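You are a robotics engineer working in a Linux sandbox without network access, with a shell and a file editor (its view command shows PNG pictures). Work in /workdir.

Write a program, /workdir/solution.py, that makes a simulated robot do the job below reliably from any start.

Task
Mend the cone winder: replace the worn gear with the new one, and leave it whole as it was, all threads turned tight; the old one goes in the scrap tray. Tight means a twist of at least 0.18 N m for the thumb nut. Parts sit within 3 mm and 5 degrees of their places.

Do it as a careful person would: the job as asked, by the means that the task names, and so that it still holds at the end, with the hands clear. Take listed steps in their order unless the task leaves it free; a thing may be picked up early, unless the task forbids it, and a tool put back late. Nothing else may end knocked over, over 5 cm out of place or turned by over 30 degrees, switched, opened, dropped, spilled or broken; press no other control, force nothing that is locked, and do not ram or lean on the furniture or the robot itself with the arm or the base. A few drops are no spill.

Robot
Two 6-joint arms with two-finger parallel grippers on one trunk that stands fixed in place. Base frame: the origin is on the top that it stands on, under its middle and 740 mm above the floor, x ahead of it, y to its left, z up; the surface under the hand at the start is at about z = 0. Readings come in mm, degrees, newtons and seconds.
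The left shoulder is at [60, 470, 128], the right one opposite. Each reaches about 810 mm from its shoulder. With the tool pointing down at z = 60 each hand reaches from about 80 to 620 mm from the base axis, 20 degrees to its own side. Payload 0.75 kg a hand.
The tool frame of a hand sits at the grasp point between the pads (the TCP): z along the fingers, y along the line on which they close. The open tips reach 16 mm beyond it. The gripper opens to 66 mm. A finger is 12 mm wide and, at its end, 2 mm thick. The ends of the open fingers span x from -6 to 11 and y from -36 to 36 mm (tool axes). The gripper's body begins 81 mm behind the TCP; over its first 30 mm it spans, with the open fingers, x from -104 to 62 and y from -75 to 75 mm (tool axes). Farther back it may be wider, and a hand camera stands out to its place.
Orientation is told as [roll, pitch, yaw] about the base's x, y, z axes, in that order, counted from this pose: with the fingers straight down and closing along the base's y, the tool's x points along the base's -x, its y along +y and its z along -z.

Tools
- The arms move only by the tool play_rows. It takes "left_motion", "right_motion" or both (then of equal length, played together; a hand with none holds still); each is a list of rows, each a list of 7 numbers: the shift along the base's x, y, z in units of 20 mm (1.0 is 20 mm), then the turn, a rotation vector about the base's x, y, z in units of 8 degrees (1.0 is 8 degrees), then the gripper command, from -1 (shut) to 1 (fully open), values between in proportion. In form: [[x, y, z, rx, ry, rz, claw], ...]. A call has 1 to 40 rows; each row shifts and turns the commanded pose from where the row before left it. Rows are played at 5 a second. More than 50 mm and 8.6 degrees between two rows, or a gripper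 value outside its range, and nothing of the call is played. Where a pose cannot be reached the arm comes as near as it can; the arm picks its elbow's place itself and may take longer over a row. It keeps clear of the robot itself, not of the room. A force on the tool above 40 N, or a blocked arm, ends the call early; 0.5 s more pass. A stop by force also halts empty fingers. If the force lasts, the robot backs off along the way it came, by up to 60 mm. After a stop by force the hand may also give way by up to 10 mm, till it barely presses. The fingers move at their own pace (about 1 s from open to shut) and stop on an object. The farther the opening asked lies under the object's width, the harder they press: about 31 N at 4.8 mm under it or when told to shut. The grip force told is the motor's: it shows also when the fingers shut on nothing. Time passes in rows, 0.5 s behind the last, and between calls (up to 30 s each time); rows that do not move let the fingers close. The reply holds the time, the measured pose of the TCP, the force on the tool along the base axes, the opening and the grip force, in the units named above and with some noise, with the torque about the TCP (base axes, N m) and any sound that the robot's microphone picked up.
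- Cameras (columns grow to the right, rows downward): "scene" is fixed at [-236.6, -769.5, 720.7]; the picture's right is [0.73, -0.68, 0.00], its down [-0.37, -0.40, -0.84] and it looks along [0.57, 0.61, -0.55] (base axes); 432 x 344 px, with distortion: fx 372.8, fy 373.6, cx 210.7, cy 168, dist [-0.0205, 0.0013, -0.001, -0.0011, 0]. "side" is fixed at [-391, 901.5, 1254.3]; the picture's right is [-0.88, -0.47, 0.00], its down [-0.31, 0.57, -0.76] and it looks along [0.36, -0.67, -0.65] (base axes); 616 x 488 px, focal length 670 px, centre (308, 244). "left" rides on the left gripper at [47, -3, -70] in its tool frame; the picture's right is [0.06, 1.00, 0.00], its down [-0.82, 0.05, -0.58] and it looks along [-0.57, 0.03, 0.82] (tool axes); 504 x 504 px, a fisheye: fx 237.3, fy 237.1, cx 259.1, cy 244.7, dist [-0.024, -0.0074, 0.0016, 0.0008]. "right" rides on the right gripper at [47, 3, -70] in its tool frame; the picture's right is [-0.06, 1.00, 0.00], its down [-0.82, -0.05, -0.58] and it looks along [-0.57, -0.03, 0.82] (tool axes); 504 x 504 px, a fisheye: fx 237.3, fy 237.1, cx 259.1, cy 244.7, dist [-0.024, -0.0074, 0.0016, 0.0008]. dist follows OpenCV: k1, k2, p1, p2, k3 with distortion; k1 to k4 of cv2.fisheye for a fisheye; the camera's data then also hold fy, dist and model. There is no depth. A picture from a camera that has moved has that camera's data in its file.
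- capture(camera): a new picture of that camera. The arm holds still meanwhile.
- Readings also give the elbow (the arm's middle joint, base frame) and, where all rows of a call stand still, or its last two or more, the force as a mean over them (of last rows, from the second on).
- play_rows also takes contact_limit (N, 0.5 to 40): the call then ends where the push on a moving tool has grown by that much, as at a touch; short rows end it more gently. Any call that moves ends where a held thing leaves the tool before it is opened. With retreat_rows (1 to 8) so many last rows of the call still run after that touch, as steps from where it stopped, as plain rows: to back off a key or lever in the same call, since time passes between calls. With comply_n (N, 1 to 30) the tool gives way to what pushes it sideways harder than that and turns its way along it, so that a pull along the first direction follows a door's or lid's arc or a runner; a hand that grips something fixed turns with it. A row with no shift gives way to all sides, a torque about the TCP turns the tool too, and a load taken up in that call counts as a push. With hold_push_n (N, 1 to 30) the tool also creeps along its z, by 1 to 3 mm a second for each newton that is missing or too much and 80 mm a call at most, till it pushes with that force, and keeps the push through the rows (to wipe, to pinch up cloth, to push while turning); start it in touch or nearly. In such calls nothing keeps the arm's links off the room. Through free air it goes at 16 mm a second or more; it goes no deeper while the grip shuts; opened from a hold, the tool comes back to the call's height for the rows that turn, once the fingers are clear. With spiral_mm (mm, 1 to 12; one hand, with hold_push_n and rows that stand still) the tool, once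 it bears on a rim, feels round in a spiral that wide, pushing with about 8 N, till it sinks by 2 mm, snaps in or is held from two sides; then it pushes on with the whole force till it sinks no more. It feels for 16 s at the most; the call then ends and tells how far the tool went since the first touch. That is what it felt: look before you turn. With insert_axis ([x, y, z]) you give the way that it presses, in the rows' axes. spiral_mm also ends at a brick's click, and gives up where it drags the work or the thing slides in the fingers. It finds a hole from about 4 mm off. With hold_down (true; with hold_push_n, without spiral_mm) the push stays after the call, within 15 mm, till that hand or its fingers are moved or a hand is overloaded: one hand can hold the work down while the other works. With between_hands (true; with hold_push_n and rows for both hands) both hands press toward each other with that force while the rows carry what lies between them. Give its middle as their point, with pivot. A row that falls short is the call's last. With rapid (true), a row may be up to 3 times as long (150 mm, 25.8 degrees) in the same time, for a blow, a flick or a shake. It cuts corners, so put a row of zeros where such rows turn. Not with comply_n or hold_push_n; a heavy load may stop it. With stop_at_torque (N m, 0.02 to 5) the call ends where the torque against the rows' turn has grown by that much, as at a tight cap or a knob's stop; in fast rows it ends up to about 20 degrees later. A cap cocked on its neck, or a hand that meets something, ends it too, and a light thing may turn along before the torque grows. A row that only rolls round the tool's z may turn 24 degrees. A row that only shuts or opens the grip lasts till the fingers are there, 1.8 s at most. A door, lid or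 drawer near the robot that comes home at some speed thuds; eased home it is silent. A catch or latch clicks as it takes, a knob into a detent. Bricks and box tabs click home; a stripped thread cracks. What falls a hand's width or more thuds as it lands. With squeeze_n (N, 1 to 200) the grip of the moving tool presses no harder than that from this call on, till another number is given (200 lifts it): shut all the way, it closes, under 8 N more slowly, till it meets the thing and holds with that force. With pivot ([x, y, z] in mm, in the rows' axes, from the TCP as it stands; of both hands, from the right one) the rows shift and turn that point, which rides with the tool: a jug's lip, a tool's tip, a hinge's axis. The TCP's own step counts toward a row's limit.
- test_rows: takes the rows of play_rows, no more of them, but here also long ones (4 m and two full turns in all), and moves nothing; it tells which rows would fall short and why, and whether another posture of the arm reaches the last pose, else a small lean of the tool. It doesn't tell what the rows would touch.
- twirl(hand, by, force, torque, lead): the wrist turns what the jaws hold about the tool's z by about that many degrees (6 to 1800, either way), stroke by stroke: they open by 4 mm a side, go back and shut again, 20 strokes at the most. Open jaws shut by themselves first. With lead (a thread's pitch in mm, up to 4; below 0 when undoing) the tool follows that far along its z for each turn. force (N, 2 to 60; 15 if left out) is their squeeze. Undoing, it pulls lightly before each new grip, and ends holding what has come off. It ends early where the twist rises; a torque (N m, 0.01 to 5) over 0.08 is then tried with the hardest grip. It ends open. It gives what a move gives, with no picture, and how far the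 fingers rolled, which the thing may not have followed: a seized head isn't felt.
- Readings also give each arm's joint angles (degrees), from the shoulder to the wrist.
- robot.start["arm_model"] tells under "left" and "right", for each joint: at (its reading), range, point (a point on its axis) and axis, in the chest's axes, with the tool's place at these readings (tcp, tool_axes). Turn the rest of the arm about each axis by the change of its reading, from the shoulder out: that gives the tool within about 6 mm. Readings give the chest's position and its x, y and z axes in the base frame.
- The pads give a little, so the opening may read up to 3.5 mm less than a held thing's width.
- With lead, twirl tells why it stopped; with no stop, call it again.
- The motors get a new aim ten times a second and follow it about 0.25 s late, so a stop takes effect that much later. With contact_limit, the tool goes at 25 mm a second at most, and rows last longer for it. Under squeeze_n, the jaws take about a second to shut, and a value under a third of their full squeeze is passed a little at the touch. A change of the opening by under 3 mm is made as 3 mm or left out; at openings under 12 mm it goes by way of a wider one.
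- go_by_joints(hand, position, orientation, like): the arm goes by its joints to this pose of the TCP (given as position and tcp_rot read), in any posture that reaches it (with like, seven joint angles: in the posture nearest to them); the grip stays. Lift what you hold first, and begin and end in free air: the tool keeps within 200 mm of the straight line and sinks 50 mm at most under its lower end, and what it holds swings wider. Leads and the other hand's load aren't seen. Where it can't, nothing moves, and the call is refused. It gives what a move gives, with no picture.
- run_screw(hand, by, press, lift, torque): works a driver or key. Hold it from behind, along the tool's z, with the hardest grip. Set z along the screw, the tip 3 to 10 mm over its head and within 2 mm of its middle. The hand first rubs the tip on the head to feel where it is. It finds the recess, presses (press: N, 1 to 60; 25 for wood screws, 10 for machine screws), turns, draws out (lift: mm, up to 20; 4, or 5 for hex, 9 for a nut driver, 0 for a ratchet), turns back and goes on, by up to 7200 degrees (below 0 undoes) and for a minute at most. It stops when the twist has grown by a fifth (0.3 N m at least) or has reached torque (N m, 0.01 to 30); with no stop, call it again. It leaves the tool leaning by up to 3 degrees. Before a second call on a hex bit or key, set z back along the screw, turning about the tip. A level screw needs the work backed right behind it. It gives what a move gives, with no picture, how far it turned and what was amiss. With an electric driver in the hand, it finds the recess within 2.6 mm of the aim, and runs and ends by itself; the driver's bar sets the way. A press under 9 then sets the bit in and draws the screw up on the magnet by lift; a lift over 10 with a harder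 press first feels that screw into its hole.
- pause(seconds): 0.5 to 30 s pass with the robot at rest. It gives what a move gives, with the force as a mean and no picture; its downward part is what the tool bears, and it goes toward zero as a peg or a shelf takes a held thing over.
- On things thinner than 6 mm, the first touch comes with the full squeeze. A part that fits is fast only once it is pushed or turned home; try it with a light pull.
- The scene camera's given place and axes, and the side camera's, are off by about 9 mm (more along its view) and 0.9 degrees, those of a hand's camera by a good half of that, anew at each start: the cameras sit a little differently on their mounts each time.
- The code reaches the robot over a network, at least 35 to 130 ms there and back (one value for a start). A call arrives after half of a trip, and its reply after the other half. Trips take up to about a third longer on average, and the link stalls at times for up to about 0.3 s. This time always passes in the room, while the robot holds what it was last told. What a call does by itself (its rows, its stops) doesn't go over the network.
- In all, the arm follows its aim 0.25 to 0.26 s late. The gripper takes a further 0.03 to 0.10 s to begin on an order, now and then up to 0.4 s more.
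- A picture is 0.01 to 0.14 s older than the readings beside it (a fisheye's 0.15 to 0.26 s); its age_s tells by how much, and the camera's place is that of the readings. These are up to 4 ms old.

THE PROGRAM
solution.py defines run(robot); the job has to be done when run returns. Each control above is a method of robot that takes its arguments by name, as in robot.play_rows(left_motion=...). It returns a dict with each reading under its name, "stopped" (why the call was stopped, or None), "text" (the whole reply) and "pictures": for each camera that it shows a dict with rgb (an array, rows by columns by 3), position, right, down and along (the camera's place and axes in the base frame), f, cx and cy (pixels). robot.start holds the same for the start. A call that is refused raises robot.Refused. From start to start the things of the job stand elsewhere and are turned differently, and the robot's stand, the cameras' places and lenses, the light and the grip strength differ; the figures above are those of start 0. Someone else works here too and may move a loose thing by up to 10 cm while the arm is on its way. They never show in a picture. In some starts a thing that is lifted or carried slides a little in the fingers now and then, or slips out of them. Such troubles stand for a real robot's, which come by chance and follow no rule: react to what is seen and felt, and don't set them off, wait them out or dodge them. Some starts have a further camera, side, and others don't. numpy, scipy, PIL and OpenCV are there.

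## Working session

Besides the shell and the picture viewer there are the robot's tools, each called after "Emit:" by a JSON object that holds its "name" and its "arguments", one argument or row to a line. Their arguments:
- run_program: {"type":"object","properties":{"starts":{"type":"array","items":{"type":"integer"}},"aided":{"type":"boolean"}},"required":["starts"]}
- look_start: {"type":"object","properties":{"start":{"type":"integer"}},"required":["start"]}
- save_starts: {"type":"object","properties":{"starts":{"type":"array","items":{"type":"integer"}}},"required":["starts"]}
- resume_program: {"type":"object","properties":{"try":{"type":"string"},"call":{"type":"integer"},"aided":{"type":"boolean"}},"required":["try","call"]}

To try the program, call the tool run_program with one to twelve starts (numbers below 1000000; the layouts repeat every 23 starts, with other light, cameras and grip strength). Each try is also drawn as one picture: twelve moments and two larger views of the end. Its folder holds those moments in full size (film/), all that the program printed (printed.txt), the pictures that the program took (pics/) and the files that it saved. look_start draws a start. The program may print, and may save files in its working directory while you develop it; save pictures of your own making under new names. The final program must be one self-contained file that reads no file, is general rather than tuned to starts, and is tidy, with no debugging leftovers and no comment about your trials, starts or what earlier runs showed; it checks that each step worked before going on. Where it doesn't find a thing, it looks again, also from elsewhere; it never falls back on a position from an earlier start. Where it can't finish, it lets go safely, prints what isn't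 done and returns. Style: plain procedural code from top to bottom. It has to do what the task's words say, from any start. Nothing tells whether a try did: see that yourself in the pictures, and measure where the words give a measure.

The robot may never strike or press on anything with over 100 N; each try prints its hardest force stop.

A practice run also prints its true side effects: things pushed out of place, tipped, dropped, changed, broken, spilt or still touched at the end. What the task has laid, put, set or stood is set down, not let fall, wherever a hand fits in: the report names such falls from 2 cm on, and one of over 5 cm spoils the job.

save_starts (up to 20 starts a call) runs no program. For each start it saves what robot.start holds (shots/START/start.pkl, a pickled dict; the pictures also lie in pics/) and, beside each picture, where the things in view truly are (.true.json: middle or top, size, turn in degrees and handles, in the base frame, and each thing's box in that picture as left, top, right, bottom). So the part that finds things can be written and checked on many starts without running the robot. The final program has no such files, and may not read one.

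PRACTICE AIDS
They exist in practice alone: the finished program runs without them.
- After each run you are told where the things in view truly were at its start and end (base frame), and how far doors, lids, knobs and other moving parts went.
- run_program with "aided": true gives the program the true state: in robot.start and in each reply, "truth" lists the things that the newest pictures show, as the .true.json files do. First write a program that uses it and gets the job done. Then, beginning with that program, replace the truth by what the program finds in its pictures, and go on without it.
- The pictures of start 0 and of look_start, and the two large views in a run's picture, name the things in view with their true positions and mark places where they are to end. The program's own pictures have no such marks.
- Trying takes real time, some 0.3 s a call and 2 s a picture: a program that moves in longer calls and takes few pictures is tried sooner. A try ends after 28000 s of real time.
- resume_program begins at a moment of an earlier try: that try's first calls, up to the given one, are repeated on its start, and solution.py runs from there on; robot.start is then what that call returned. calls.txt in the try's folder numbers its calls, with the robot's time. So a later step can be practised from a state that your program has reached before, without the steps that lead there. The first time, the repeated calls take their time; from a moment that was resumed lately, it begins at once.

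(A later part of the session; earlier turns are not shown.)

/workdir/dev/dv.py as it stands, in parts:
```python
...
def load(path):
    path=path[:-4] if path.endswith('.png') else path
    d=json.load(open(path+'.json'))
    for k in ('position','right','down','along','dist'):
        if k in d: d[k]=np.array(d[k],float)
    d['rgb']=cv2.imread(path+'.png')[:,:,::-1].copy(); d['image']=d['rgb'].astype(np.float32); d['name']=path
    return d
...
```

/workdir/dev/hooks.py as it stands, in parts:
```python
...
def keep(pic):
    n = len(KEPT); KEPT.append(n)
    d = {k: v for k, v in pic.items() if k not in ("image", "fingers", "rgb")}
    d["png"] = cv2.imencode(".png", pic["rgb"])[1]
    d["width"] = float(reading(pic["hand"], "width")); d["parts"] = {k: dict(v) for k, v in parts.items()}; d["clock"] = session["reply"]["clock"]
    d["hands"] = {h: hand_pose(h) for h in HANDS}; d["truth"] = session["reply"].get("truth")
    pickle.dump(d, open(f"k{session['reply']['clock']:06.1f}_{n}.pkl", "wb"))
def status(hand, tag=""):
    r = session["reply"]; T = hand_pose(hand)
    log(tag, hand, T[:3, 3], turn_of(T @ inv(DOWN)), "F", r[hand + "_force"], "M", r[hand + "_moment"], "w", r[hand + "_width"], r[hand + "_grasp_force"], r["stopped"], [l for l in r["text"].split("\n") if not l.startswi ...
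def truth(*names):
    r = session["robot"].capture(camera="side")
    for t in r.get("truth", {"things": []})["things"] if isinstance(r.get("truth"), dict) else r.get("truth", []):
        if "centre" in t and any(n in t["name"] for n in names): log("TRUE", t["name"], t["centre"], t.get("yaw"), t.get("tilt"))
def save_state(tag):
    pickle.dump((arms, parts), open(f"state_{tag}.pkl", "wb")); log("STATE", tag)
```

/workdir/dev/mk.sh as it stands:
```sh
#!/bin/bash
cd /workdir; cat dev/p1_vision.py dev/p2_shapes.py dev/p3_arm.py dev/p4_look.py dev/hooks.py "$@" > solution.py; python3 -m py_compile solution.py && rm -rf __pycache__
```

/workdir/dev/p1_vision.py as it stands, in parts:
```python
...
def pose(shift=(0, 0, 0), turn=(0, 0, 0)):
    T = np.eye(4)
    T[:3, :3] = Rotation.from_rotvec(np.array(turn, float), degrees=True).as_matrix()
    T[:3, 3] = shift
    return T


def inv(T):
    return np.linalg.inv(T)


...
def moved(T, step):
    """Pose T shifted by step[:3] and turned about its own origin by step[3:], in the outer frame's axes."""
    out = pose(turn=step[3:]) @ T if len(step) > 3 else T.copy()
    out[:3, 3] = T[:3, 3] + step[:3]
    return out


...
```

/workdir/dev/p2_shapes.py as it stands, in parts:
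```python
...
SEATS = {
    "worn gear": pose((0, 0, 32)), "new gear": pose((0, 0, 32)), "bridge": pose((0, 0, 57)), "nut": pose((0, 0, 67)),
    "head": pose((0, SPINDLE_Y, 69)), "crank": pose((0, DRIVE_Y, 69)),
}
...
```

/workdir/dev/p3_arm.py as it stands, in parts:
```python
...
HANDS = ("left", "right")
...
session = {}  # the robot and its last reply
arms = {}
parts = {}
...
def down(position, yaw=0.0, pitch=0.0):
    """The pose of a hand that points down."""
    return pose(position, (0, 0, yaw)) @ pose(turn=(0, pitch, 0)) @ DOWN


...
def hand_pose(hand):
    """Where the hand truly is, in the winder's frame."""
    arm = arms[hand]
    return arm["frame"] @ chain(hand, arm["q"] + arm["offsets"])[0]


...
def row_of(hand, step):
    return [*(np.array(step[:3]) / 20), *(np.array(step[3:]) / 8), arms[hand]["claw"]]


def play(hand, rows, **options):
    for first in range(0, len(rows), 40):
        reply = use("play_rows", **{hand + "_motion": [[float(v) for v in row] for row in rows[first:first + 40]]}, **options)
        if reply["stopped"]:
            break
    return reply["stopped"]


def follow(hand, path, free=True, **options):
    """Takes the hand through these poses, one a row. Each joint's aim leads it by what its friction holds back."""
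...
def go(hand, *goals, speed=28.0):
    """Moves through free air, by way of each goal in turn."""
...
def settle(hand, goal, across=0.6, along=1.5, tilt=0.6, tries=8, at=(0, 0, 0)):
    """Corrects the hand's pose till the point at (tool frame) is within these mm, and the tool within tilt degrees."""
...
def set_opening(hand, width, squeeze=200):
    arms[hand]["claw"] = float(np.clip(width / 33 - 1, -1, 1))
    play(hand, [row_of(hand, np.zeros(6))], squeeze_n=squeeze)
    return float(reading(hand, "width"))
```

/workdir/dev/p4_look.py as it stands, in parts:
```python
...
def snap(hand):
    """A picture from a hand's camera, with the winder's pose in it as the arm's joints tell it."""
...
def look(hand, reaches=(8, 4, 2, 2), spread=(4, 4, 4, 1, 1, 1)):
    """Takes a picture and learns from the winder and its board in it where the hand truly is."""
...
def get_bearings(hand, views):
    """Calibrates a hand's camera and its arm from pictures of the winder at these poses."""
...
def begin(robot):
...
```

Emit:
{"name": "run_program", "arguments": {
  "starts": [0,9],
  "aided": true
}}

```text
start 0: the program ran to its end; ended at 95 s after 92 calls; force stops 0; side effects: none; picture: runs/006_start0/film.png
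truly, at the start (base frame, mm): drive gear middle [255.0, 82.0, 58.0], turned -90.0 degrees; spindle gear middle [255.0, -40.0, 58.0], turned -90.0 degrees; new gear middle [208.0, -172.0, 23.0], turned -121.0 degrees; bridge plate middle [255.0, 30.0, 62.0], turned -90.0 degrees; thumb nut middle [255.0, 10.0, 75.0], turned -90.0 degrees; winding head middle [255.0, -40.0, 104.0], turned -90.0 degrees; winder crank middle [255.0, 99.0, 96.0], turned -90.0 degrees; worn gear middle [255.0, 10.0, 44.0], turned -84.0 degrees; scrap tray top [270.0, -340.0, 15.0], turned -90.0 degrees; cone winder base middle [255.0, 30.0, 44.0], turned -90.0 degrees; cone winder project board middle [320.0, -70.0, 6.0], turned -90.0 degrees; scrap tray middle [270.0, -340.0, 22.0], turned -90.0 degrees; cone winder leaflet middle [574.0, -405.0, 133.0], turned -90.0 degrees; paper tape roll middle [650.0, 220.0, 8.0], turned -90.0 degrees; blue t-shirt middle [422.0, 421.0, 34.0], its own corners (two of the hem, then the upper outer ends) [[422.0, 352.0, 2.0], [422.0, 409.0, 1.0], [516.0, 450.0, 1.0], [340.0, 362.0, 5.0]], the middle of its top edge [427.0, 512.0, 2.0], 21% lying open; ribbon reel middle [640.0, 315.0, 11.0], turned -20.0 degrees
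truly, at the end (base frame, mm): drive gear middle [255.0, 82.0, 58.0], turned -90.0 degrees; spindle gear middle [255.0, -40.0, 58.0], turned -90.0 degrees; new gear middle [208.0, -172.0, 23.0], turned -121.0 degrees; bridge plate middle [255.0, 30.0, 62.0], turned -90.0 degrees; thumb nut middle [255.0, 10.0, 75.0], turned -90.0 degrees; winding head middle [255.0, -40.0, 104.0], turned -90.0 degrees; winder crank middle [255.0, 99.0, 96.0], turned -90.0 degrees; worn gear middle [255.0, 10.0, 44.0], turned -84.0 degrees; scrap tray top [270.0, -340.0, 15.0], turned -90.0 degrees; cone winder project board middle [320.0, -70.0, 6.0], turned -90.0 degrees; cone winder base middle [255.0, 30.0, 44.0], turned -90.0 degrees; scrap tray middle [270.0, -340.0, 22.0], turned -90.0 degrees; blue t-shirt middle [422.0, 421.0, 34.0], its own corners (two of the hem, then the upper outer ends) [[422.0, 352.0, 2.0], [422.0, 409.0, 1.0], [516.0, 450.0, 1.0], [340.0, 362.0, 5.0]], the middle of its top edge [427.0, 512.0, 2.0], 21% lying open; ribbon reel middle [640.0, 315.0, 11.0], turned -20.0 degrees; paper tape roll middle [650.0, 220.0, 8.0], turned -90.0 degrees; cone winder leaflet middle [574.0, -405.0, 133.0], turned -90.0 degrees
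 0.3] [-0.08 -0.1  -0.16] [0.16 1.15 0.55 0.15 0.19 0.16]
[22] [-0.9  1.1  1.2] [-0.6  0.3 -0.3] [-0.4 -0.1 -0.3] [ 0.3 -1.   0.9] [0.8 1.3 1.1] [-0.07 -0.15  0.29] [0.15 1.1  0.5  0.14 0.1  0.2 ]
[27] [ 0.2 -1.  -0.9] [ 0.2  0.3 -1. ] [ 0.5 -0.2  1.3] [-0.3  0.3 -0.3] [ 0.3  0.8 -0.8] [-0.06  0.12 -0.17] [0.15 1.03 0.32 0.15 0.1  0.17]
[32] [ 0.5  0.8 -0.2] [-0.7  0.4 -2.6] [-1.   0.  -0.9] [ 0.5 -0.7  1.4] [ 1.7 -1.6  1.9] [-0.6  -0.51 -0.1 ] [0.16 1.03 0.33 0.15 0.12 0.14]
[32] look left 592 0.96 [ 0.34  0.76 -0.41  0.07  0.03  0.4 ] [ 14.21  79.67 142.11]
[37] [1.2 1.5 0.3] [0.5 0.1 0. ] [-1.   0.   0.1] [-0.5  0.4  0.2] [-0.5  0.4  0.2] [0.21 0.01 0.13] [0.16 1.03 0.32 0.1  0.1  0.19]
[42] [ 0.2 -3.7  1. ] [-1.2  0.9 -0.8] [-0.5  1.6 -0. ] [ 0.9 -0.6  0.3] [-0.4 -1.5  0. ] [-0.05  0.08  0.08] [0.11 1.03 0.32 0.09 0.12 0.16]
[46] [-1.3 -0.4 -0.1] [ 0.6  0.2 -0.7] [-0.8 -0.4  0.6] [-0.3 -1.5  2.6] [-0.8  1.6 -2.8] [ 0.09  0.13 -0.03] [0.11 1.07 0.37 0.09 0.18 0.1 ]
[51] [ 3.1 -1.8  3.1] [0.3 0.5 1.2] [-1.7  0.3  0.2] [-0.8  0.8 -0.5] [ 1.   0.3 -0.9] [ 0.12 -0.08  0.33] [0.2  1.07 0.37 0.09 0.18 0.16]
[51] look left 608 0.95 [-0.49 -0.89  0.48 -0.05 -0.06 -0.18] [-10.47  77.32 152.17]
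[55] [ 0.4  0.7 -0.4] [ 0.5  0.6 -0.3] [-0.6 -1.8  0.7] [ 1.  -0.1  0.6] [ 1.  -0.5  0.6] [-0.04 -0.14  0.04] [0.19 1.07 0.37 0.09 0.15 0.16]
[60] [ 0.2 -0.6 -0.2] [ 0.4  0.5 -0.5] [-0.4  0.8 -0.1] [-0.1 -1.   0.2] [ 0.1 -1.8 -0.2] [-0.24 -0.08  0.02] [0.19 1.07 0.37 0.09 0.15 0.13]
[64] [ 0.2  0.8 -2.2] [-1.2  0.8 -0.7] [ 2.1 -0.9  2.8] [ 1.2 -3.4  4. ] [-0.8 -0.5 -0.4] [-0.35  0.08  0.01] [0.14 1.07 0.37 0.09 0.1  0.13]
[69] [0.2 0.4 0.5] [-0.2  0.3 -0.8] [-0.3  0.4 -1.2] [-0.6  0.3 -0.3] [ 0.5 -0.6  0.4] [0.19 0.02 0.06] [0.14 1.07 0.37 0.1  0.1  0.15]
[69] look left 610 0.97 [-0.2   0.8  -0.27  0.05  0.02  0.05] [  7.22  71.8  146.9 ]
[73] [ 1.1  0.9 -0.7] [-1.6  0.1  0.8] [0.7 0.6 0.1] [-1.2 -0.4 -0.1] [ 0.9 -0.9 -0.6] [-0.38 -0.17 -0.18] [0.13 1.15 0.43 0.09 0.1  0.09]
[78] [ 0.5  1.3 -1.3] [-0.4  0.5 -2.7] [-0.4 -0.1 -0.5] [-0.   0.1  0.5] [-1.2 -0.6  0.9] [-0.15 -0.26  0.05] [0.11 1.15 0.37 0.09 0.11 0.09]
[86] mount right 186 1.0 [ 4.92 -2.88 -5.82 -0.2   0.01  0.37] [-0.07 -0.14 -0.27  0.17 -0.01 -0.33]
[86] look right 711 0.88 [ -4.5  -14.     3.32   1.6   -2.28   0.4 ] [ 11.36 -60.63 185.7 ]
[89] look right 600 0.96 [-0.16  0.42  0.16 -0.1  -0.11  0.18] [ 20.53 -69.7  180.41]
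[92] look right 484 0.94 [ 0.31 -1.46  0.22  0.05  0.09 -0.37] [ 60.16 -49.   127.98]

start 9: the program ran to its end; ended at 95 s after 92 calls; force stops 0; side effects: none; picture: runs/006_start9/film.png
truly, at the start (base frame, mm): drive gear middle [205.0, 132.0, 58.0], turned -90.0 degrees; spindle gear middle [205.0, 10.0, 58.0], turned -90.0 degrees; new gear middle [138.0, -124.0, 23.0], turned 19.0 degrees; bridge plate middle [205.0, 80.0, 62.0], turned -90.0 degrees; thumb nut middle [205.0, 60.0, 75.0], turned -90.0 degrees; winding head middle [205.0, 10.0, 104.0], turned -90.0 degrees; winder crank middle [205.0, 149.0, 96.0], turned -90.0 degrees; worn gear middle [205.0, 60.0, 44.0], turned -84.0 degrees; scrap tray top [220.0, -290.0, 15.0], turned -90.0 degrees; cone winder project board middle [270.0, -20.0, 6.0], turned -90.0 degrees; cone winder base middle [205.0, 80.0, 44.0], turned -90.0 degrees; scrap tray middle [220.0, -290.0, 22.0], turned -90.0 degrees; cone winder leaflet middle [531.0, -393.0, 133.0], turned -89.0 degrees; blue t-shirt middle [372.0, 471.0, 34.0], its own corners (two of the hem, then the upper outer ends) [[372.0, 402.0, 2.0], [372.0, 459.0, 1.0], [466.0, 500.0, 1.0], [290.0, 412.0, 5.0]], the middle of its top edge [377.0, 562.0, 2.0], 21% lying open; paper tape roll middle [600.0, 270.0, 8.0], turned -90.0 degrees; ribbon reel middle [590.0, 365.0, 11.0], turned -20.0 degrees
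truly, at the end (base frame, mm): drive gear middle [205.0, 132.0, 58.0], turned -90.0 degrees; spindle gear middle [205.0, 10.0, 58.0], turned -90.0 degrees; new gear middle [138.0, -124.0, 23.0], turned 19.0 degrees; bridge plate middle [205.0, 80.0, 62.0], turned -90.0 degrees; thumb nut middle [205.0, 60.0, 75.0], turned -90.0 degrees; winding head middle [205.0, 10.0, 104.0], turned -90.0 degrees; winder crank middle [205.0, 149.0, 96.0], turned -90.0 degrees; worn gear middle [205.0, 60.0, 44.0], turned -84.0 degrees; scrap tray top [220.0, -290.0, 15.0], turned -90.0 degrees; cone winder project board middle [270.0, -20.0, 6.0], turned -90.0 degrees; cone winder base middle [205.0, 80.0, 44.0], turned -90.0 degrees; scrap tray middle [220.0, -290.0, 22.0], turned -90.0 degrees; blue t-shirt middle [372.0, 471.0, 34.0], its own corners (two of the hem, then the upper outer ends) [[372.0, 402.0, 2.0], [372.0, 459.0, 1.0], [466.0, 500.0, 1.0], [290.0, 412.0, 5.0]], the middle of its top edge [377.0, 562.0, 2.0], 21% lying open; ribbon reel middle [590.0, 365.0, 11.0], turned -20.0 degrees; paper tape roll middle [600.0, 270.0, 8.0], turned -90.0 degrees; yarn cake middle [580.0, 480.0, 30.0], turned -70.0 degrees
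 [ 0.3  1.3 -1.9] [ 0.28 -0.15 -0.08] [0.11 0.97 0.55 0.18 0.2  0.22]
[22] [ 0.3 -0.1  0.1] [-0.1  0.3  0.3] [ 1.  -1.3  1.6] [-0.3  0.  -0.2] [-1.1  0.6 -0.8] [-0.08  0.1   0.19] [0.09 0.93 0.46 0.09 0.1  0.16]
[27] [0.5 0.1 1.1] [ 0.1 -0.4 -0.6] [-0.1 -0.6 -0.3] [0.4 0.7 0.4] [0.6 1.9 0.4] [ 0.2  -0.03 -0.04] [0.08 0.95 0.37 0.09 0.1  0.16]
[32] [ 0.6 -0.4  0.6] [ 0.8  0.7 -0.7] [-0.1  0.5 -1. ] [-0.4 -0.5  0.9] [-0.8  0.8 -2.2] [ 0.06  0.17 -0.2 ] [0.1  0.97 0.28 0.09 0.1  0.14]
[32] look left 563 0.96 [-0.4   0.45 -0.11  0.03  0.01  0.35] [ 12.46  82.01 137.89]
[37] [-0.7  0.1  1.6] [-0.2 -0.5  0.4] [ 0.   0.2 -0.8] [-0.1  0.7 -0.9] [ 0.1 -1.   1.1] [0.04 0.08 0.05] [0.1  0.97 0.28 0.09 0.1  0.09]
[42] [-0.6 -0.1  1.7] [0.3 0.7 0.3] [ 0.   0.2 -1.5] [-1.  -1.5  0.1] [-0.3  0.2  0.8] [-0.21  0.03  0.07] [0.08 0.94 0.29 0.09 0.14 0.09]
[46] [ 0.1  1.2 -0.2] [ 0.8  0.1 -0.2] [ 0.7 -0.2  0.7] [-0.9 -0.9  0.5] [ 0.9 -0.4  0.8] [-0.08  0.08  0.07] [0.07 0.97 0.35 0.09 0.12 0.09]
[51] [ 0.5  0.5 -0.9] [-0.4  0.1  0.7] [-0.2 -0.1 -0.1] [ 1.   0.1 -0.7] [ 0.2 -0.2  0.4] [-0.02 -0.02  0.02] [0.08 0.96 0.33 0.09 0.16 0.09]
[51] look left 613 0.96 [ 0.26 -0.12 -0.28  0.03  0.   -0.  ] [-10.92  77.23 153.72]
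[56] [-0.8  0.4 -0. ] [-0.5 -0.1  0.2] [0.5 0.  0.1] [-0.3  0.2 -0.6] [-1.4 -0.8  0.1] [ 0.07  0.17 -0.06] [0.07 1.02 0.4  0.09 0.12 0.09]
[60] [0.7 0.4 0.3] [ 0.7 -0.1 -0. ] [ 0.3 -0.1 -0. ] [ 0.3 -0.1 -0. ] [ 0.3 -0.1 -0. ] [-0.06 -0.05  0.04] [0.07 1.   0.39 0.09 0.1  0.09]
[65] [-0.6  0.1 -1. ] [ 0.1 -2.   2.3] [ 0.3 -0.7  0.9] [-0.3  0.8 -0.9] [ 0.  -0.1 -0.8] [ 0.37  0.09 -0.11] [0.07 1.   0.28 0.09 0.1  0.09]
[69] [-2.2  0.1 -1.4] [-0.3  0.1 -0.8] [1.5 0.  0.2] [1.6 0.  0.3] [-0.   0.3  0.2] [ 0.18 -0.06  0.18] [0.07 1.   0.28 0.09 0.1  0.26]
[69] look left 604 0.98 [-0.11 -0.36  0.16 -0.04  0.02 -0.01] [  6.98  73.81 146.73]
[74] [ 0.8 -1.3  0.4] [-1.5  1.   0.7] [-1.1 -0.1  0.5] [-0.1  0.5 -0.9] [ 1.  -1.  -0.8] [-0.09 -0.21  0.32] [0.07 1.   0.29 0.09 0.1  0.25]
[78] [-0.9 -1.2 -0.8] [-0.3  0.3 -1.7] [0.7 0.6 0.2] [-0.  -0.3  0.5] [-0.8 -0.7  0.4] [-0.22 -0.03  0.04] [0.07 0.97 0.35 0.09 0.1  0.23]
[86] mount right 189 1.0 [ 1.72  7.13  1.85  0.05 -0.15 -0.11] [ 0.01  0.04 -0.03 -0.03  0.13  0.09]
[86] look right 715 0.91 [10.71 -4.44 -0.49  0.63  4.55 -0.79] [ 20.28 -76.03 194.14]
[89] look right 528 0.93 [ 0.53 -0.48  1.33 -0.34 -0.04  0.16] [ 20.67 -73.28 176.34]
[92] look right 459 0.95 [-0.31  0.49 -1.37  0.33  0.03 -0.45] [ 59.76 -49.54 130.95]
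```

```bash
cd /workdir && head -20 runs/006_start0/printed.txt && ls runs/006_start0 runs/006_start0/pics | head -60 && cat dev/mont.py
```

```text
[0] winder [248.  -4.   0.] [0. 0. 0.]
[6] mount left 186 1.0 [ 7.18  2.26 -5.69 -0.14 -0.02  0.07] [-0.02 -0.03  0.11  0.11  0.02 -0.05]
[6] look left 753 0.95 [-11.21 -11.48   3.16   4.41  -3.89   2.58] [ 29.81  40.58 206.35]
[10] look left 742 0.97 [ 0.48 -0.71  0.46  0.34  0.17 -0.56] [ 19.43  61.12 190.37]
[12] look left 624 0.97 [-0.75  0.4  -0.22 -0.44  0.23  0.45] [ -0.59  71.87 166.83]
[18] [-0.2  0.5  0.6] [ 0.2  0.3 -0.7] [ 0.5 -0.5  0.1] [-0.4 -0.6  0.2] [ 1.2 -0.1  0.3] [-0.08 -0.1  -0.16] [0.16 1.15 0.55 0.15 0.19 0.16]
[22] [-0.9  1.1  1.2] [-0.6  0.3 -0.3] [-0.4 -0.1 -0.3] [ 0.3 -1.   0.9] [0.8 1.3 1.1] [-0.07 -0.15  0.29] [0.15 1.1  0.5  0.14 0.1  0.2 ]
[27] [ 0.2 -1.  -0.9] [ 0.2  0.3 -1. ] [ 0.5 -0.2  1.3] [-0.3  0.3 -0.3] [ 0.3  0.8 -0.8] [-0.06  0.12 -0.17] [0.15 1.03 0.32 0.15 0.1  0.17]
[32] [ 0.5  0.8 -0.2] [-0.7  0.4 -2.6] [-1.   0.  -0.9] [ 0.5 -0.7  1.4] [ 1.7 -1.6  1.9] [-0.6  -0.51 -0.1 ] [0.16 1.03 0.33 0.15 0.12 0.14]
[32] look left 592 0.96 [ 0.34  0.76 -0.41  0.07  0.03  0.4 ] [ 14.21  79.67 142.11]
[37] [1.2 1.5 0.3] [0.5 0.1 0. ] [-1.   0.   0.1] [-0.5  0.4  0.2] [-0.5  0.4  0.2] [0.21 0.01 0.13] [0.16 1.03 0.32 0.1  0.1  0.19]
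[42] [ 0.2 -3.7  1. ] [-1.2  0.9 -0.8] [-0.5  1.6 -0. ] [ 0.9 -0.6  0.3] [-0.4 -1.5  0. ] [-0.05  0.08  0.08] [0.11 1.03 0.32 0.09 0.12 0.16]
[46] [-1.3 -0.4 -0.1] [ 0.6  0.2 -0.7] [-0.8 -0.4  0.6] [-0.3 -1.5  2.6] [-0.8  1.6 -2.8] [ 0.09  0.13 -0.03] [0.11 1.07 0.37 0.09 0.18 0.1 ]
[51] [ 3.1 -1.8  3.1] [0.3 0.5 1.2] [-1.7  0.3  0.2] [-0.8  0.8 -0.5] [ 1.   0.3 -0.9] [ 0.12 -0.08  0.33] [0.2  1.07 0.37 0.09 0.18 0.16]
[51] look left 608 0.95 [-0.49 -0.89  0.48 -0.05 -0.06 -0.18] [-10.47  77.32 152.17]
[55] [ 0.4  0.7 -0.4] [ 0.5  0.6 -0.3] [-0.6 -1.8  0.7] [ 1.  -0.1  0.6] [ 1.  -0.5  0.6] [-0.04 -0.14  0.04] [0.19 1.07 0.37 0.09 0.15 0.16]
[60] [ 0.2 -0.6 -0.2] [ 0.4  0.5 -0.5] [-0.4  0.8 -0.1] [-0.1 -1.   0.2] [ 0.1 -1.8 -0.2] [-0.24 -0.08  0.02] [0.19 1.07 0.37 0.09 0.15 0.13]
[64] [ 0.2  0.8 -2.2] [-1.2  0.8 -0.7] [ 2.1 -0.9  2.8] [ 1.2 -3.4  4. ] [-0.8 -0.5 -0.4] [-0.35  0.08  0.01] [0.14 1.07 0.37 0.09 0.1  0.13]
[69] [0.2 0.4 0.5] [-0.2  0.3 -0.8] [-0.3  0.4 -1.2] [-0.6  0.3 -0.3] [ 0.5 -0.6  0.4] [0.19 0.02 0.06] [0.14 1.07 0.37 0.1  0.1  0.15]
[69] look left 610 0.97 [-0.2   0.8  -0.27  0.05  0.02  0.05] [  7.22  71.8  146.9 ]
runs/006_start0:
calls.txt
film
film.png
k0005.8_0.pkl
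k0009.5_1.pkl
k0012.5_2.pkl
k0031.7_3.pkl
k0050.6_4.pkl
k0068.7_5.pkl
k0085.6_6.pkl
k0089.3_7.pkl
k0092.3_8.pkl
pics
printed.txt
solution.py

runs/006_start0/pics:
000_left.json
000_left.png
000_right.json
000_right.png
000_scene.json
000_scene.png
000_side.json
000_side.png
004_left.json
004_left.png
005_left.json
005_left.png
006_left.json
006_left.png
008_left.json
008_left.png
011_left.json
011_left.png
035_left.json
035_left.png
059_left.json
059_left.png
084_left.json
084_left.png
099_right.json
099_right.png
100_right.json
100_right.png
101_right.json
101_right.png
104_right.json
104_right.png
106_right.json
106_right.png
import sys,cv2,numpy as np
def mont(files,out,cols,scale=1.0,crop=None,label=True):
    ims=[]
    for f in files:
        im=cv2.imread(f) if isinstance(f,str) else f
        if crop: im=im[crop[1]:crop[3],crop[0]:crop[2]]
        im=cv2.resize(im,None,fx=scale,fy=scale,interpolation=cv2.INTER_CUBIC if scale>1 else cv2.INTER_AREA)
        if label and isinstance(f,str): cv2.putText(im,'/'.join(f.split('/')[-3:]).replace('pics/',''),(3,14),0,0.45,(0,255,255),1)
        ims.append(im)
    h=max(i.shape[0] for i in ims);w=max(i.shape[1] for i in ims)
    rows=(len(ims)+cols-1)//cols
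    M=np.zeros((rows*h,cols*w,3),np.uint8)
    for k,i in enumerate(ims): M[k//cols*h:k//cols*h+i.shape[0],k%cols*w:k%cols*w+i.shape[1]]=i
    cv2.imwrite(out,M)
if __name__=='__main__':
    out=sys.argv[1];cols=int(sys.argv[2]);sc=float(sys.argv[3]);a=sys.argv[4:]
    crop=None
    if ',' in a[0]: crop=[int(x) for x in a[0].split(',')];a=a[1:]
    mont(a,out,cols,sc,crop)
```

View /workdir/runs/006_start0/film.png

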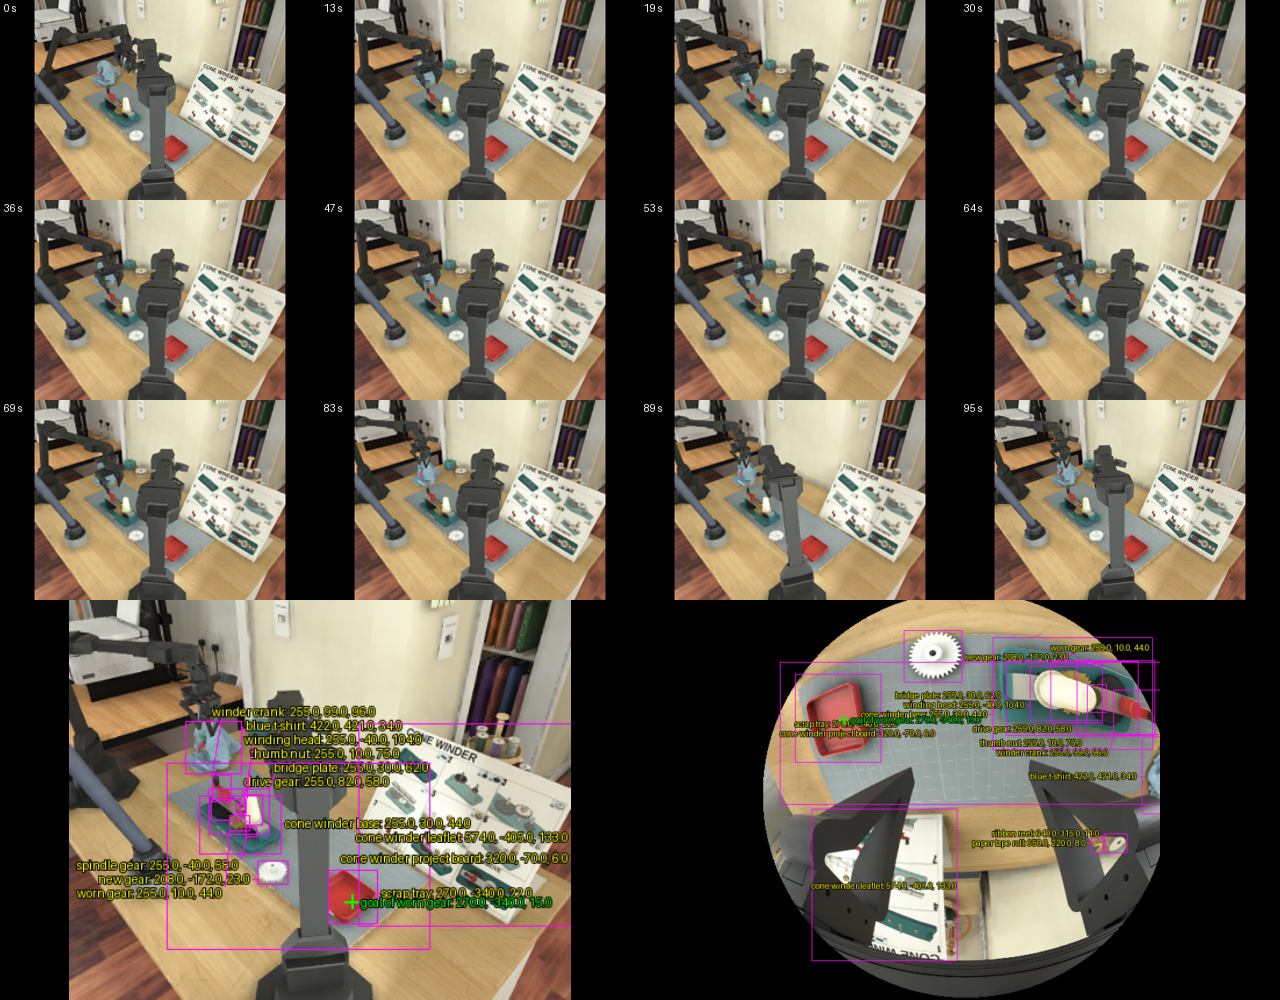

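```bash
cd /workdir && sed -i 's/^FRICTION = .*/FRICTION = np.array([0.13, 1.0, 0.4, 0.12, 0.13, 0.15])  # degrees by which each joint trails its aim/' dev/p3_arm.py && cat > dev/e5.py <<'E'
def run(robot):
    begin(robot)
    go('right',down((60,-260,215)))
    get_bearings('left',[down((20,40,215)),down((20,60,190),45),down((0,76,150),90)])
    set_opening('left',46)
    G=down((0,75.6,92),90)
    go('left',moved(G,(0,0,25))); look('left')
    go('left',G,speed=10); settle('left',G); look('left'); status('left','at')
    settle('left',G); look('left'); status('left','at')
    save_state('crank')
    set_opening('left',0); status('left','shut'); look('left'); truth('crank','base','gear')
    for i in range(8):
        follow('left',[moved(G,(0,0,4*i+2)),moved(G,(0,0,4*i+4))],free=False); status('left','pull'); truth('crank','base')
        if i%2: 
            pic=snap('left'); keep(pic)
    parts['crank'].update(hand='left',untouched=False,pose=inv(G)@SEATS['crank'])
    go('left',moved(G,(0,20,70))); look('left')
    go('left',down((60,200,150),90)); 
    get_bearings('right',[down((20,-70,200)),down((20,-20,180),-45),down((30,40,130),-20)])
E
dev/mk.sh dev/e5.py
```

```text
(no output)
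```

Emit:
{"name": "run_program", "arguments": {
  "starts": [0],
  "aided": true
}}

```text
start 0: the program ran to its end; ended at 46 s after 54 calls; force stops 0; side effects: winder crank is still touched; picture: runs/007_start0/film.png
truly, at the start (base frame, mm): drive gear middle [255.0, 82.0, 58.0], turned -90.0 degrees; spindle gear middle [255.0, -40.0, 58.0], turned -90.0 degrees; new gear middle [208.0, -172.0, 23.0], turned -121.0 degrees; bridge plate middle [255.0, 30.0, 62.0], turned -90.0 degrees; thumb nut middle [255.0, 10.0, 75.0], turned -90.0 degrees; winding head middle [255.0, -40.0, 104.0], turned -90.0 degrees; winder crank middle [255.0, 99.0, 96.0], turned -90.0 degrees; worn gear middle [255.0, 10.0, 44.0], turned -84.0 degrees; scrap tray top [270.0, -340.0, 15.0], turned -90.0 degrees; cone winder base middle [255.0, 30.0, 44.0], turned -90.0 degrees; cone winder project board middle [320.0, -70.0, 6.0], turned -90.0 degrees; scrap tray middle [270.0, -340.0, 22.0], turned -90.0 degrees; cone winder leaflet middle [574.0, -405.0, 133.0], turned -90.0 degrees; paper tape roll middle [650.0, 220.0, 8.0], turned -90.0 degrees; blue t-shirt middle [422.0, 421.0, 34.0], its own corners (two of the hem, then the upper outer ends) [[422.0, 352.0, 2.0], [422.0, 409.0, 1.0], [516.0, 450.0, 1.0], [340.0, 362.0, 5.0]], the middle of its top edge [427.0, 512.0, 2.0], 21% lying open; ribbon reel middle [640.0, 315.0, 11.0], turned -20.0 degrees
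truly, at the end (base frame, mm): drive gear middle [254.0, 85.0, 58.0], turned -90.0 degrees; spindle gear middle [255.0, -37.0, 58.0], turned -90.0 degrees; new gear middle [208.0, -172.0, 23.0], turned -121.0 degrees; bridge plate middle [254.0, 33.0, 62.0], turned -90.0 degrees; thumb nut middle [255.0, 13.0, 75.0], turned -90.0 degrees; winding head middle [255.0, -37.0, 104.0], turned -90.0 degrees; winder crank middle [312.0, 229.0, 159.0], turned -89.0 degrees; worn gear middle [255.0, 13.0, 44.0], turned -84.0 degrees; scrap tray top [270.0, -340.0, 15.0], turned -90.0 degrees; cone winder base middle [254.0, 33.0, 44.0], turned -90.0 degrees; cone winder project board middle [320.0, -70.0, 6.0], turned -90.0 degrees; blue t-shirt middle [422.0, 421.0, 34.0], its own corners (two of the hem, then the upper outer ends) [[422.0, 352.0, 2.0], [422.0, 409.0, 1.0], [516.0, 450.0, 1.0], [340.0, 362.0, 5.0]], the middle of its top edge [427.0, 512.0, 2.0], 21% lying open; paper tape roll middle [650.0, 220.0, 8.0], turned -90.0 degrees; ribbon reel middle [640.0, 315.0, 11.0], turned -20.0 degrees; yarn cake middle [630.0, 430.0, 30.0], turned -70.0 degrees; scrap tray middle [270.0, -340.0, 22.0], turned -90.0 degrees
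.0, 58.0] -90.0 0
[23] TRUE new gear [208.0, -172.0, 23.0] -121.0 0
[23] TRUE winder crank [255.0, 99.0, 96.0] -90.0 0
[23] TRUE worn gear [255.0, 10.0, 44.0] -84.0 0
[23] TRUE cone winder base [255.0, 30.0, 44.0] -90.0 0
[24] pull left [-0.14 74.86 93.84] [ 0.    0.21 89.84] F [1.5, -1.8, -2.5] M [-0.12, -0.02, 0.0] w 25.0 30.8 None []
[24] TRUE winder crank [255.0, 99.0, 96.0] -90.0 0
[24] TRUE cone winder base [255.0, 30.0, 44.0] -90.0 0
[26] pull left [-1.39 76.13 94.13] [ 0.53 -0.03 89.97] F [2.0, -3.0, -14.2] M [-0.18, -0.12, -0.01] w 25.0 31.0 None []
[26] TRUE winder crank [253.0, 100.0, 96.0] -90.0 0
[26] TRUE cone winder base [254.0, 31.0, 44.0] -89.0 0
[27] pull left [-1.7  77.48 96.24] [ 1.15 -0.35 90.04] F [-1.1, -2.4, -19.9] M [-0.1, -0.02, -0.02] w 25.0 31.7 None []
[27] TRUE winder crank [253.0, 102.0, 98.0] -90.0 0
[27] TRUE cone winder base [253.0, 32.0, 46.0] -89.0 1
[28] pull left [ -0.44  75.3  103.21] [ 0.99 -0.4  89.95] F [-0.5, -1.8, -21.1] M [-0.04, 0.02, 0.06] w 25.0 30.7 None []
[28] TRUE winder crank [254.0, 99.0, 105.0] -90.0 2
[28] TRUE cone winder base [254.0, 31.0, 50.0] -90.0 3
[30] pull left [  4.13  74.69 130.45] [-2.96  0.74 90.19] F [2.0, -3.2, 0.5] M [0.06, 0.08, -0.02] w 25.0 30.7 None ['heard: pop']
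[30] TRUE winder crank [258.0, 98.0, 133.0] -89.0 3
[30] TRUE cone winder base [254.0, 33.0, 44.0] -90.0 0
[31] pull left [  2.58  75.9  121.06] [-0.81  0.23 90.07] F [-0.5, 3.4, -1.5] M [-0.09, -0.04, 0.02] w 25.0 31.6 None []
[31] TRUE winder crank [257.0, 99.0, 125.0] -89.0 5
[31] TRUE cone winder base [254.0, 33.0, 44.0] -90.0 0
[32] pull left [ -0.99  75.35 122.28] [-0.23  0.23 90.11] F [-1.3, 1.5, -2.6] M [-0.14, -0.05, -0.02] w 25.0 30.7 None []
[32] TRUE winder crank [253.0, 98.0, 126.0] -89.0 5
[32] TRUE cone winder base [254.0, 33.0, 44.0] -90.0 0
[33] pull left [  1.26  74.68 122.79] [-0.12  0.15 90.04] F [0.7, -1.3, -1.4] M [0.05, 0.01, -0.02] w 25.0 31.4 None []
[33] TRUE winder crank [255.0, 98.0, 126.0] -89.0 5
[33] TRUE cone winder base [254.0, 33.0, 44.0] -90.0 0
[35] look left 351 0.86 [ 0.36 -3.4  -0.99 -0.04  0.18 -0.18] [  0.32  94.81 159.5 ]
[40] mount right 186 1.0 [ 4.92 -2.87 -5.82 -0.2   0.01  0.38] [-0.06 -0.14 -0.31  0.17 -0.01 -0.34]
[40] look right 634 0.87 [-10.03 -17.07   3.4    1.85  -2.29   0.32] [ 18.22 -61.05 187.27]
[43] look right 595 0.89 [ 0.4   0.56 -0.61 -0.58 -0.05  0.03] [ 19.03 -20.28 177.09]
[46] look right 543 0.86 [ 1.08 -0.32  0.79  0.29 -0.   -0.31] [ 32.12  42.07 132.36]
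```

```bash
cd /workdir && ls runs/007_start0/pics | grep png | tr '\n' ' '; cat runs/007_start0/calls.txt | cut -c1-150 | sed -n 10,30p; sed -n 1,16p runs/007_start0/printed.txt
```

```text
000_left.png 000_right.png 000_scene.png 000_side.png 004_left.png 005_left.png 006_left.png 008_left.png 011_left.png 014_left.png 020_left.png 023_left.png 026_left.png 027_side.png 029_side.png 031_side.png 032_left.png 034_side.png 037_side.png 038_left.png 040_side.png 042_side.png 043_left.png 045_side.png 047_side.png 049_left.png 051_left.png 055_right.png 056_right.png 057_right.png 059_right.png 062_right.png 10 13.8 s play_rows
11 15.1 s play_rows
12 15.2 s capture
13 16.9 s play_rows
14 17.7 s play_rows
15 18.5 s play_rows
16 19.4 s play_rows
17 19.5 s capture
18 20.4 s play_rows
19 21.2 s play_rows
20 21.3 s capture
21 23.1 s play_rows
22 23.3 s capture
23 23.5 s capture
24 24.5 s play_rows
25 24.7 s capture
26 25.7 s play_rows
27 25.8 s capture
28 26.0 s capture
29 27.1 s play_rows
30 27.2 s capture
[0] winder [248.  -4.   0.] [0. 0. 0.]
[6] mount left 186 1.0 [ 7.18  2.26 -5.68 -0.14 -0.03  0.07] [-0.02 -0.03  0.1   0.11  0.02 -0.05]
[6] look left 753 0.96 [-11.11 -11.4    3.29   4.43  -3.9    2.58] [ 30.1   39.78 205.83]
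[9] look left 730 0.95 [ 0.18 -0.87  0.34  0.15  0.1  -0.34] [ 19.16  61.77 190.98]
[12] look left 609 0.98 [-0.31  0.86 -0.24 -0.08  0.35  0.22] [ -0.92  75.57 151.77]
[15] look left 512 0.95 [-0.25  0.11  2.19  0.02 -0.08  0.31] [ -0.92  77.12 118.17]
[19] look left 426 0.9 [ 0.47 -0.79 -2.46 -0.27 -0.08 -0.01] [-0.25 75.96 91.94]
[19] at left [ 0.22 75.17 89.48] [-0.22  0.15 90.01] F [2.5, -4.9, -1.8] M [-0.1, -0.02, 0.05] w 46.0 0.1 None []
[21] look left 434 0.9 [ 0.28  0.47 -1.12  0.13 -0.01 -0.  ] [ 0.05 74.95 93.65]
[21] at left [ 0.33 75.42 92.53] [ 0.11 -0.05 89.99] F [0.8, 0.3, -2.7] M [-0.09, -0.07, 0.0] w 46.0 0.1 None []
[21] STATE crank
[23] shut left [ 0.2  75.16 92.39] [ 0.07 -0.03 89.99] F [1.3, -2.5, 0.0] M [0.02, 0.1, 0.0] w 25.0 31.1 None []
[23] look left 399 0.89 [-0.13 -0.11  0.97 -0.1   0.11 -0.15] [ 0.   74.98 92.8 ]
[23] TRUE drive gear [255.0, 82.0, 58.0] -90.0 0
[23] TRUE spindle gear [255.0, -40.0, 58.0] -90.0 0
[23] TRUE new gear [208.0, -172.0, 23.0] -121.0 0
```

```bash
cd /workdir && P=runs/007_start0/pics; python3 dev/mont.py v/a.png 2 1.5 $P/026_left.png $P/049_left.png $P/059_right.png $P/062_right.png
```

```text
(no output)
```

View /workdir/v/a.png

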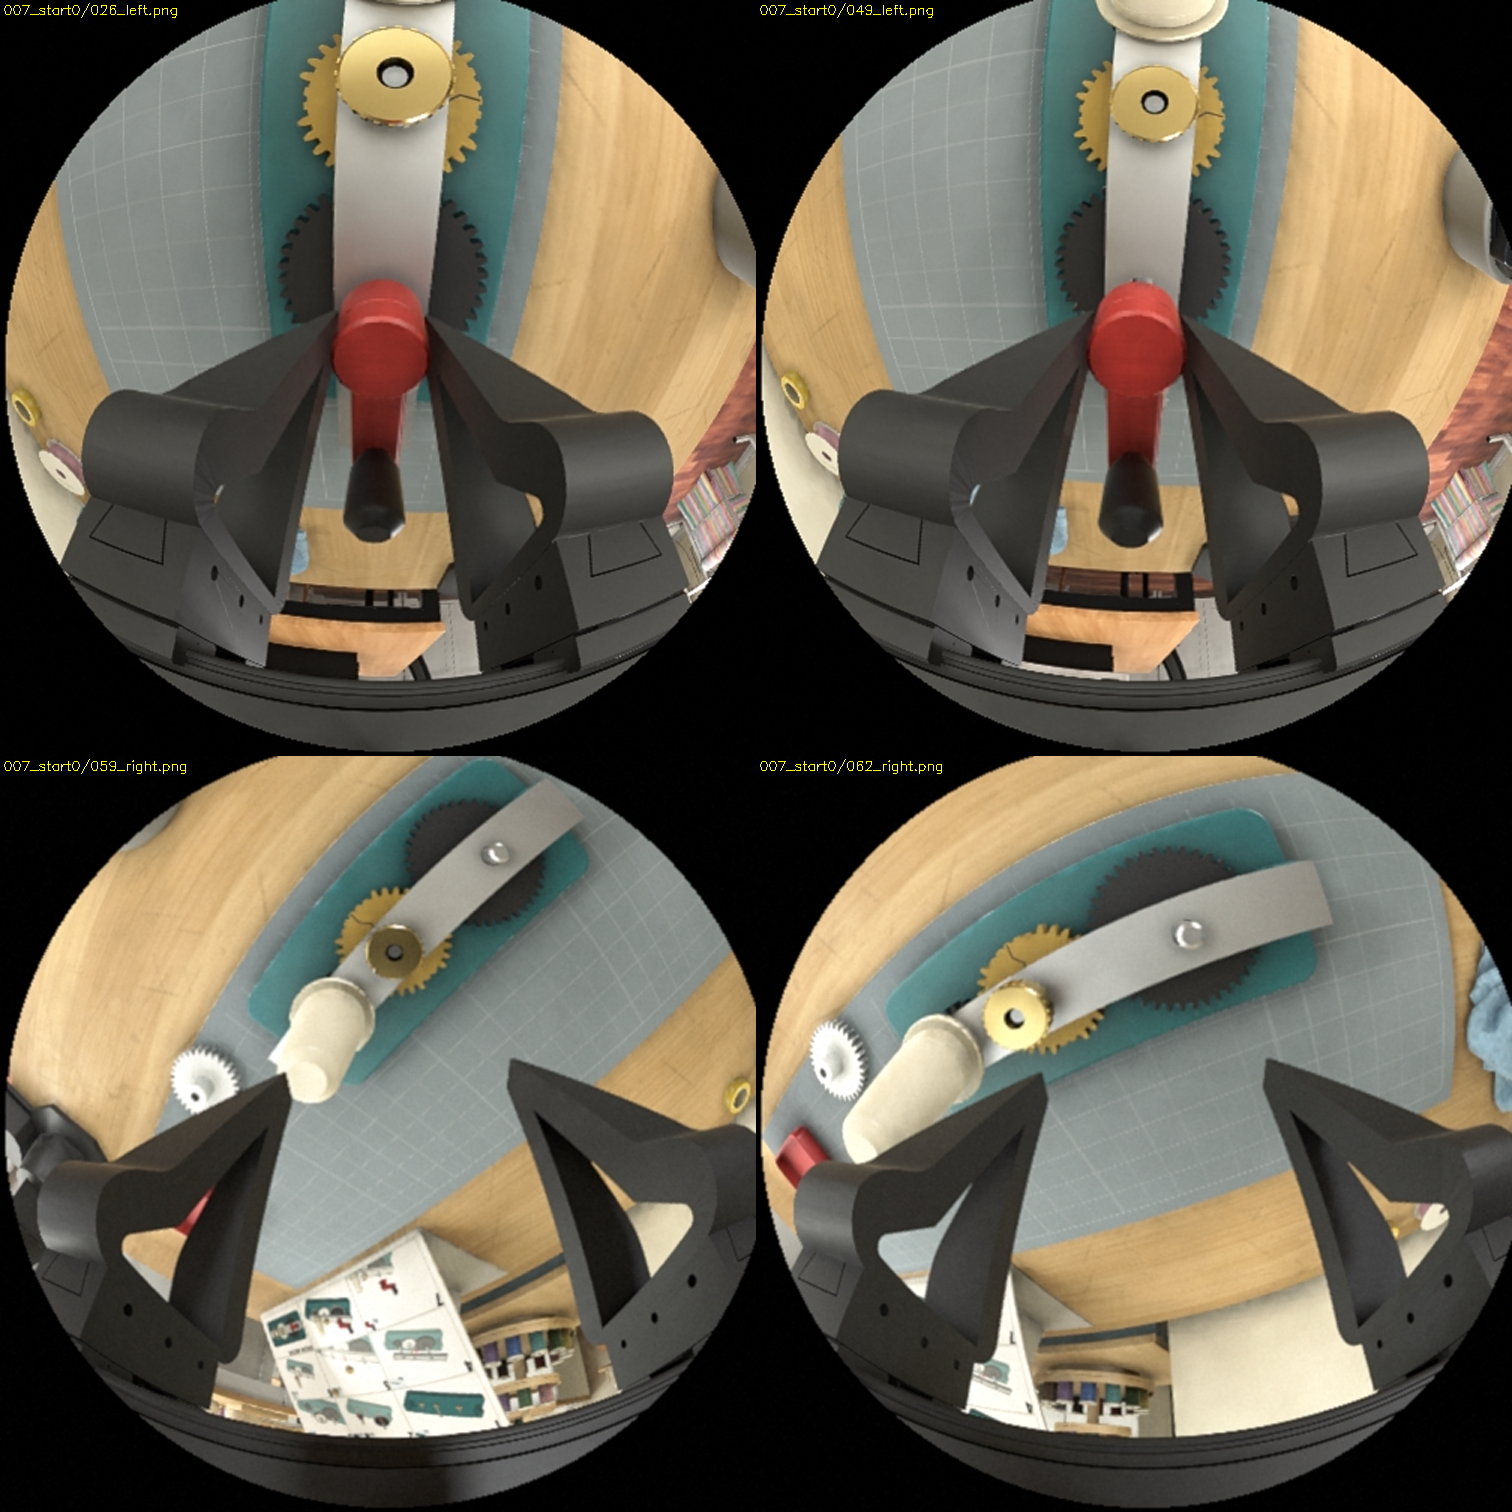

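```bash
cd /workdir && P=runs/007_start0/pics; python3 - <<'E'
import cv2,numpy as np
P='runs/007_start0/pics/'
L=[('062_right',288,119),('059_right',331,65),('051_left',255,150),('062_right',172,172)]
ims=[]
for n,x,y in L:
    im=cv2.imread(P+n+'.png'); ims.append(cv2.resize(im[y-30:y+30,x-30:x+30],None,fx=7,fy=7,interpolation=cv2.INTER_CUBIC))
cv2.imwrite('v/a.png',np.vstack([np.hstack(ims[:2]),np.hstack(ims[2:])]))
E
```

```text
(no output)
```

View /workdir/v/a.png

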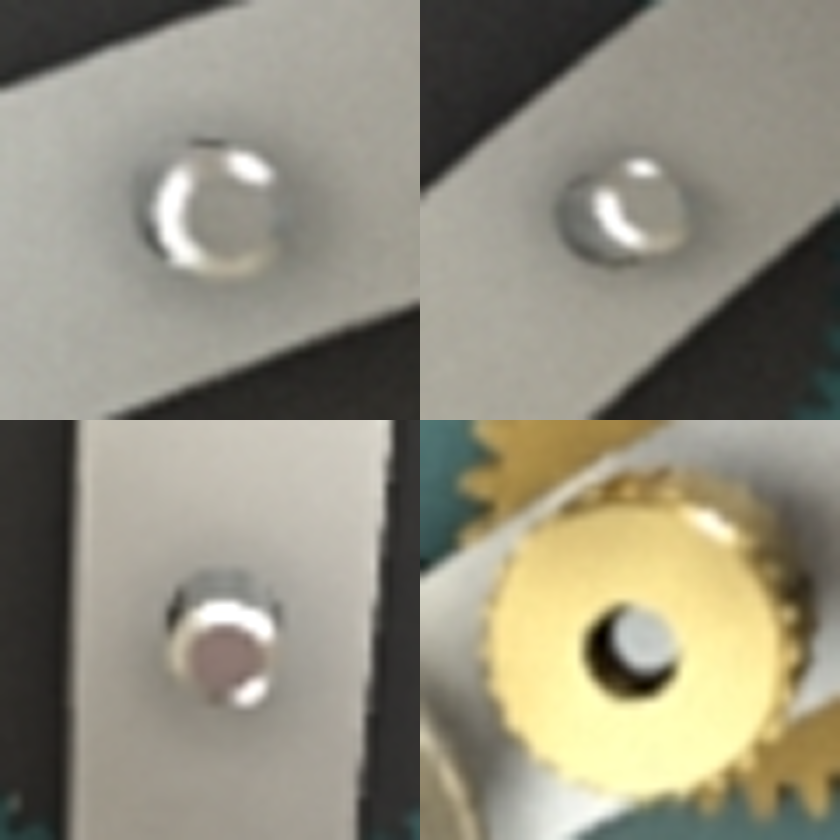

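```bash
cd /workdir
cat >> dev/hooks.py <<'E'
TRACE = []
_use = use
def use(tool, **arguments):
    r = _use(tool, **arguments)
    TRACE.append({"tool": tool, "args": arguments, "reply": {k: v for k, v in r.items() if k != "pictures"}, "q": {h: arms[h]["q"].copy() for h in HANDS}, "true": {h: hand_pose(h) for h in HANDS}})
    return r
def save_trace():
    pickle.dump((TRACE, arms), open("trace.pkl", "wb"))
def load_state(robot, path):
    session.update(robot=robot, reply=robot.start)
    a, p = pickle.load(open(path, "rb")); arms.update(a); parts.update(p)
E
cat > dev/e6.py <<'E'
TIP=np.array([3.6,0,16])
def tips(p,yaw,pitch=0): return down(p,yaw,pitch)@pose(-TIP)
def run(robot):
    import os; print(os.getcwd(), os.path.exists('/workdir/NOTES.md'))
    begin(robot)
    go('right',down((60,-260,215)))
    get_bearings('left',[down((20,40,215)),down((20,60,190),45),down((0,40,150),85,20)])
    set_opening('left',16)
    G=tips((0,3,86),85,20)
    go('left',moved(G,(0,0,15))); settle('left',moved(G,(0,0,8)),1,2,1); look('left'); settle('left',moved(G,(0,0,3)),1,2,1); save_state('nut')
    for i in range(9):
        play('left',[row_of('left',[0,0,-2,0,0,0])]*2+[row_of('left',np.zeros(6))]*3); status('left','push')
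    for d in ([8,0,0],[-16,0,0],[8,0,0],[0,8,0],[0,-16,0],[0,8,0]):
        play('left',[row_of('left',np.r_[d,0,0,0]/2)]*2+[row_of('left',np.zeros(6))]*3); status('left','side')
    truth('base')
    for i in range(3):
        play('left',[row_of('left',[0,0,6,0,0,0])]*2+[row_of('left',np.zeros(6))]*3); status('left','back')
    settle('left',moved(G,(0,0,3)),1,2,1); status('left','free')
    play('left',[row_of('left',np.zeros(6))]*20,hold_push_n=15,hold_down=True,insert_axis=[0,0,-1]); status('left','hold'); 
    use('pause',seconds=2); status('left','hold'); truth('base')
    for i in range(5):
        play('left',[row_of('left',[0,0,4,0,0,0])]*2+[row_of('left',np.zeros(6))]*3); status('left','back')
    go('left',moved(G,(0,0,40))); look('left')
    save_trace()
E
dev/mk.sh dev/e6.py
```

```text
(no output)
```

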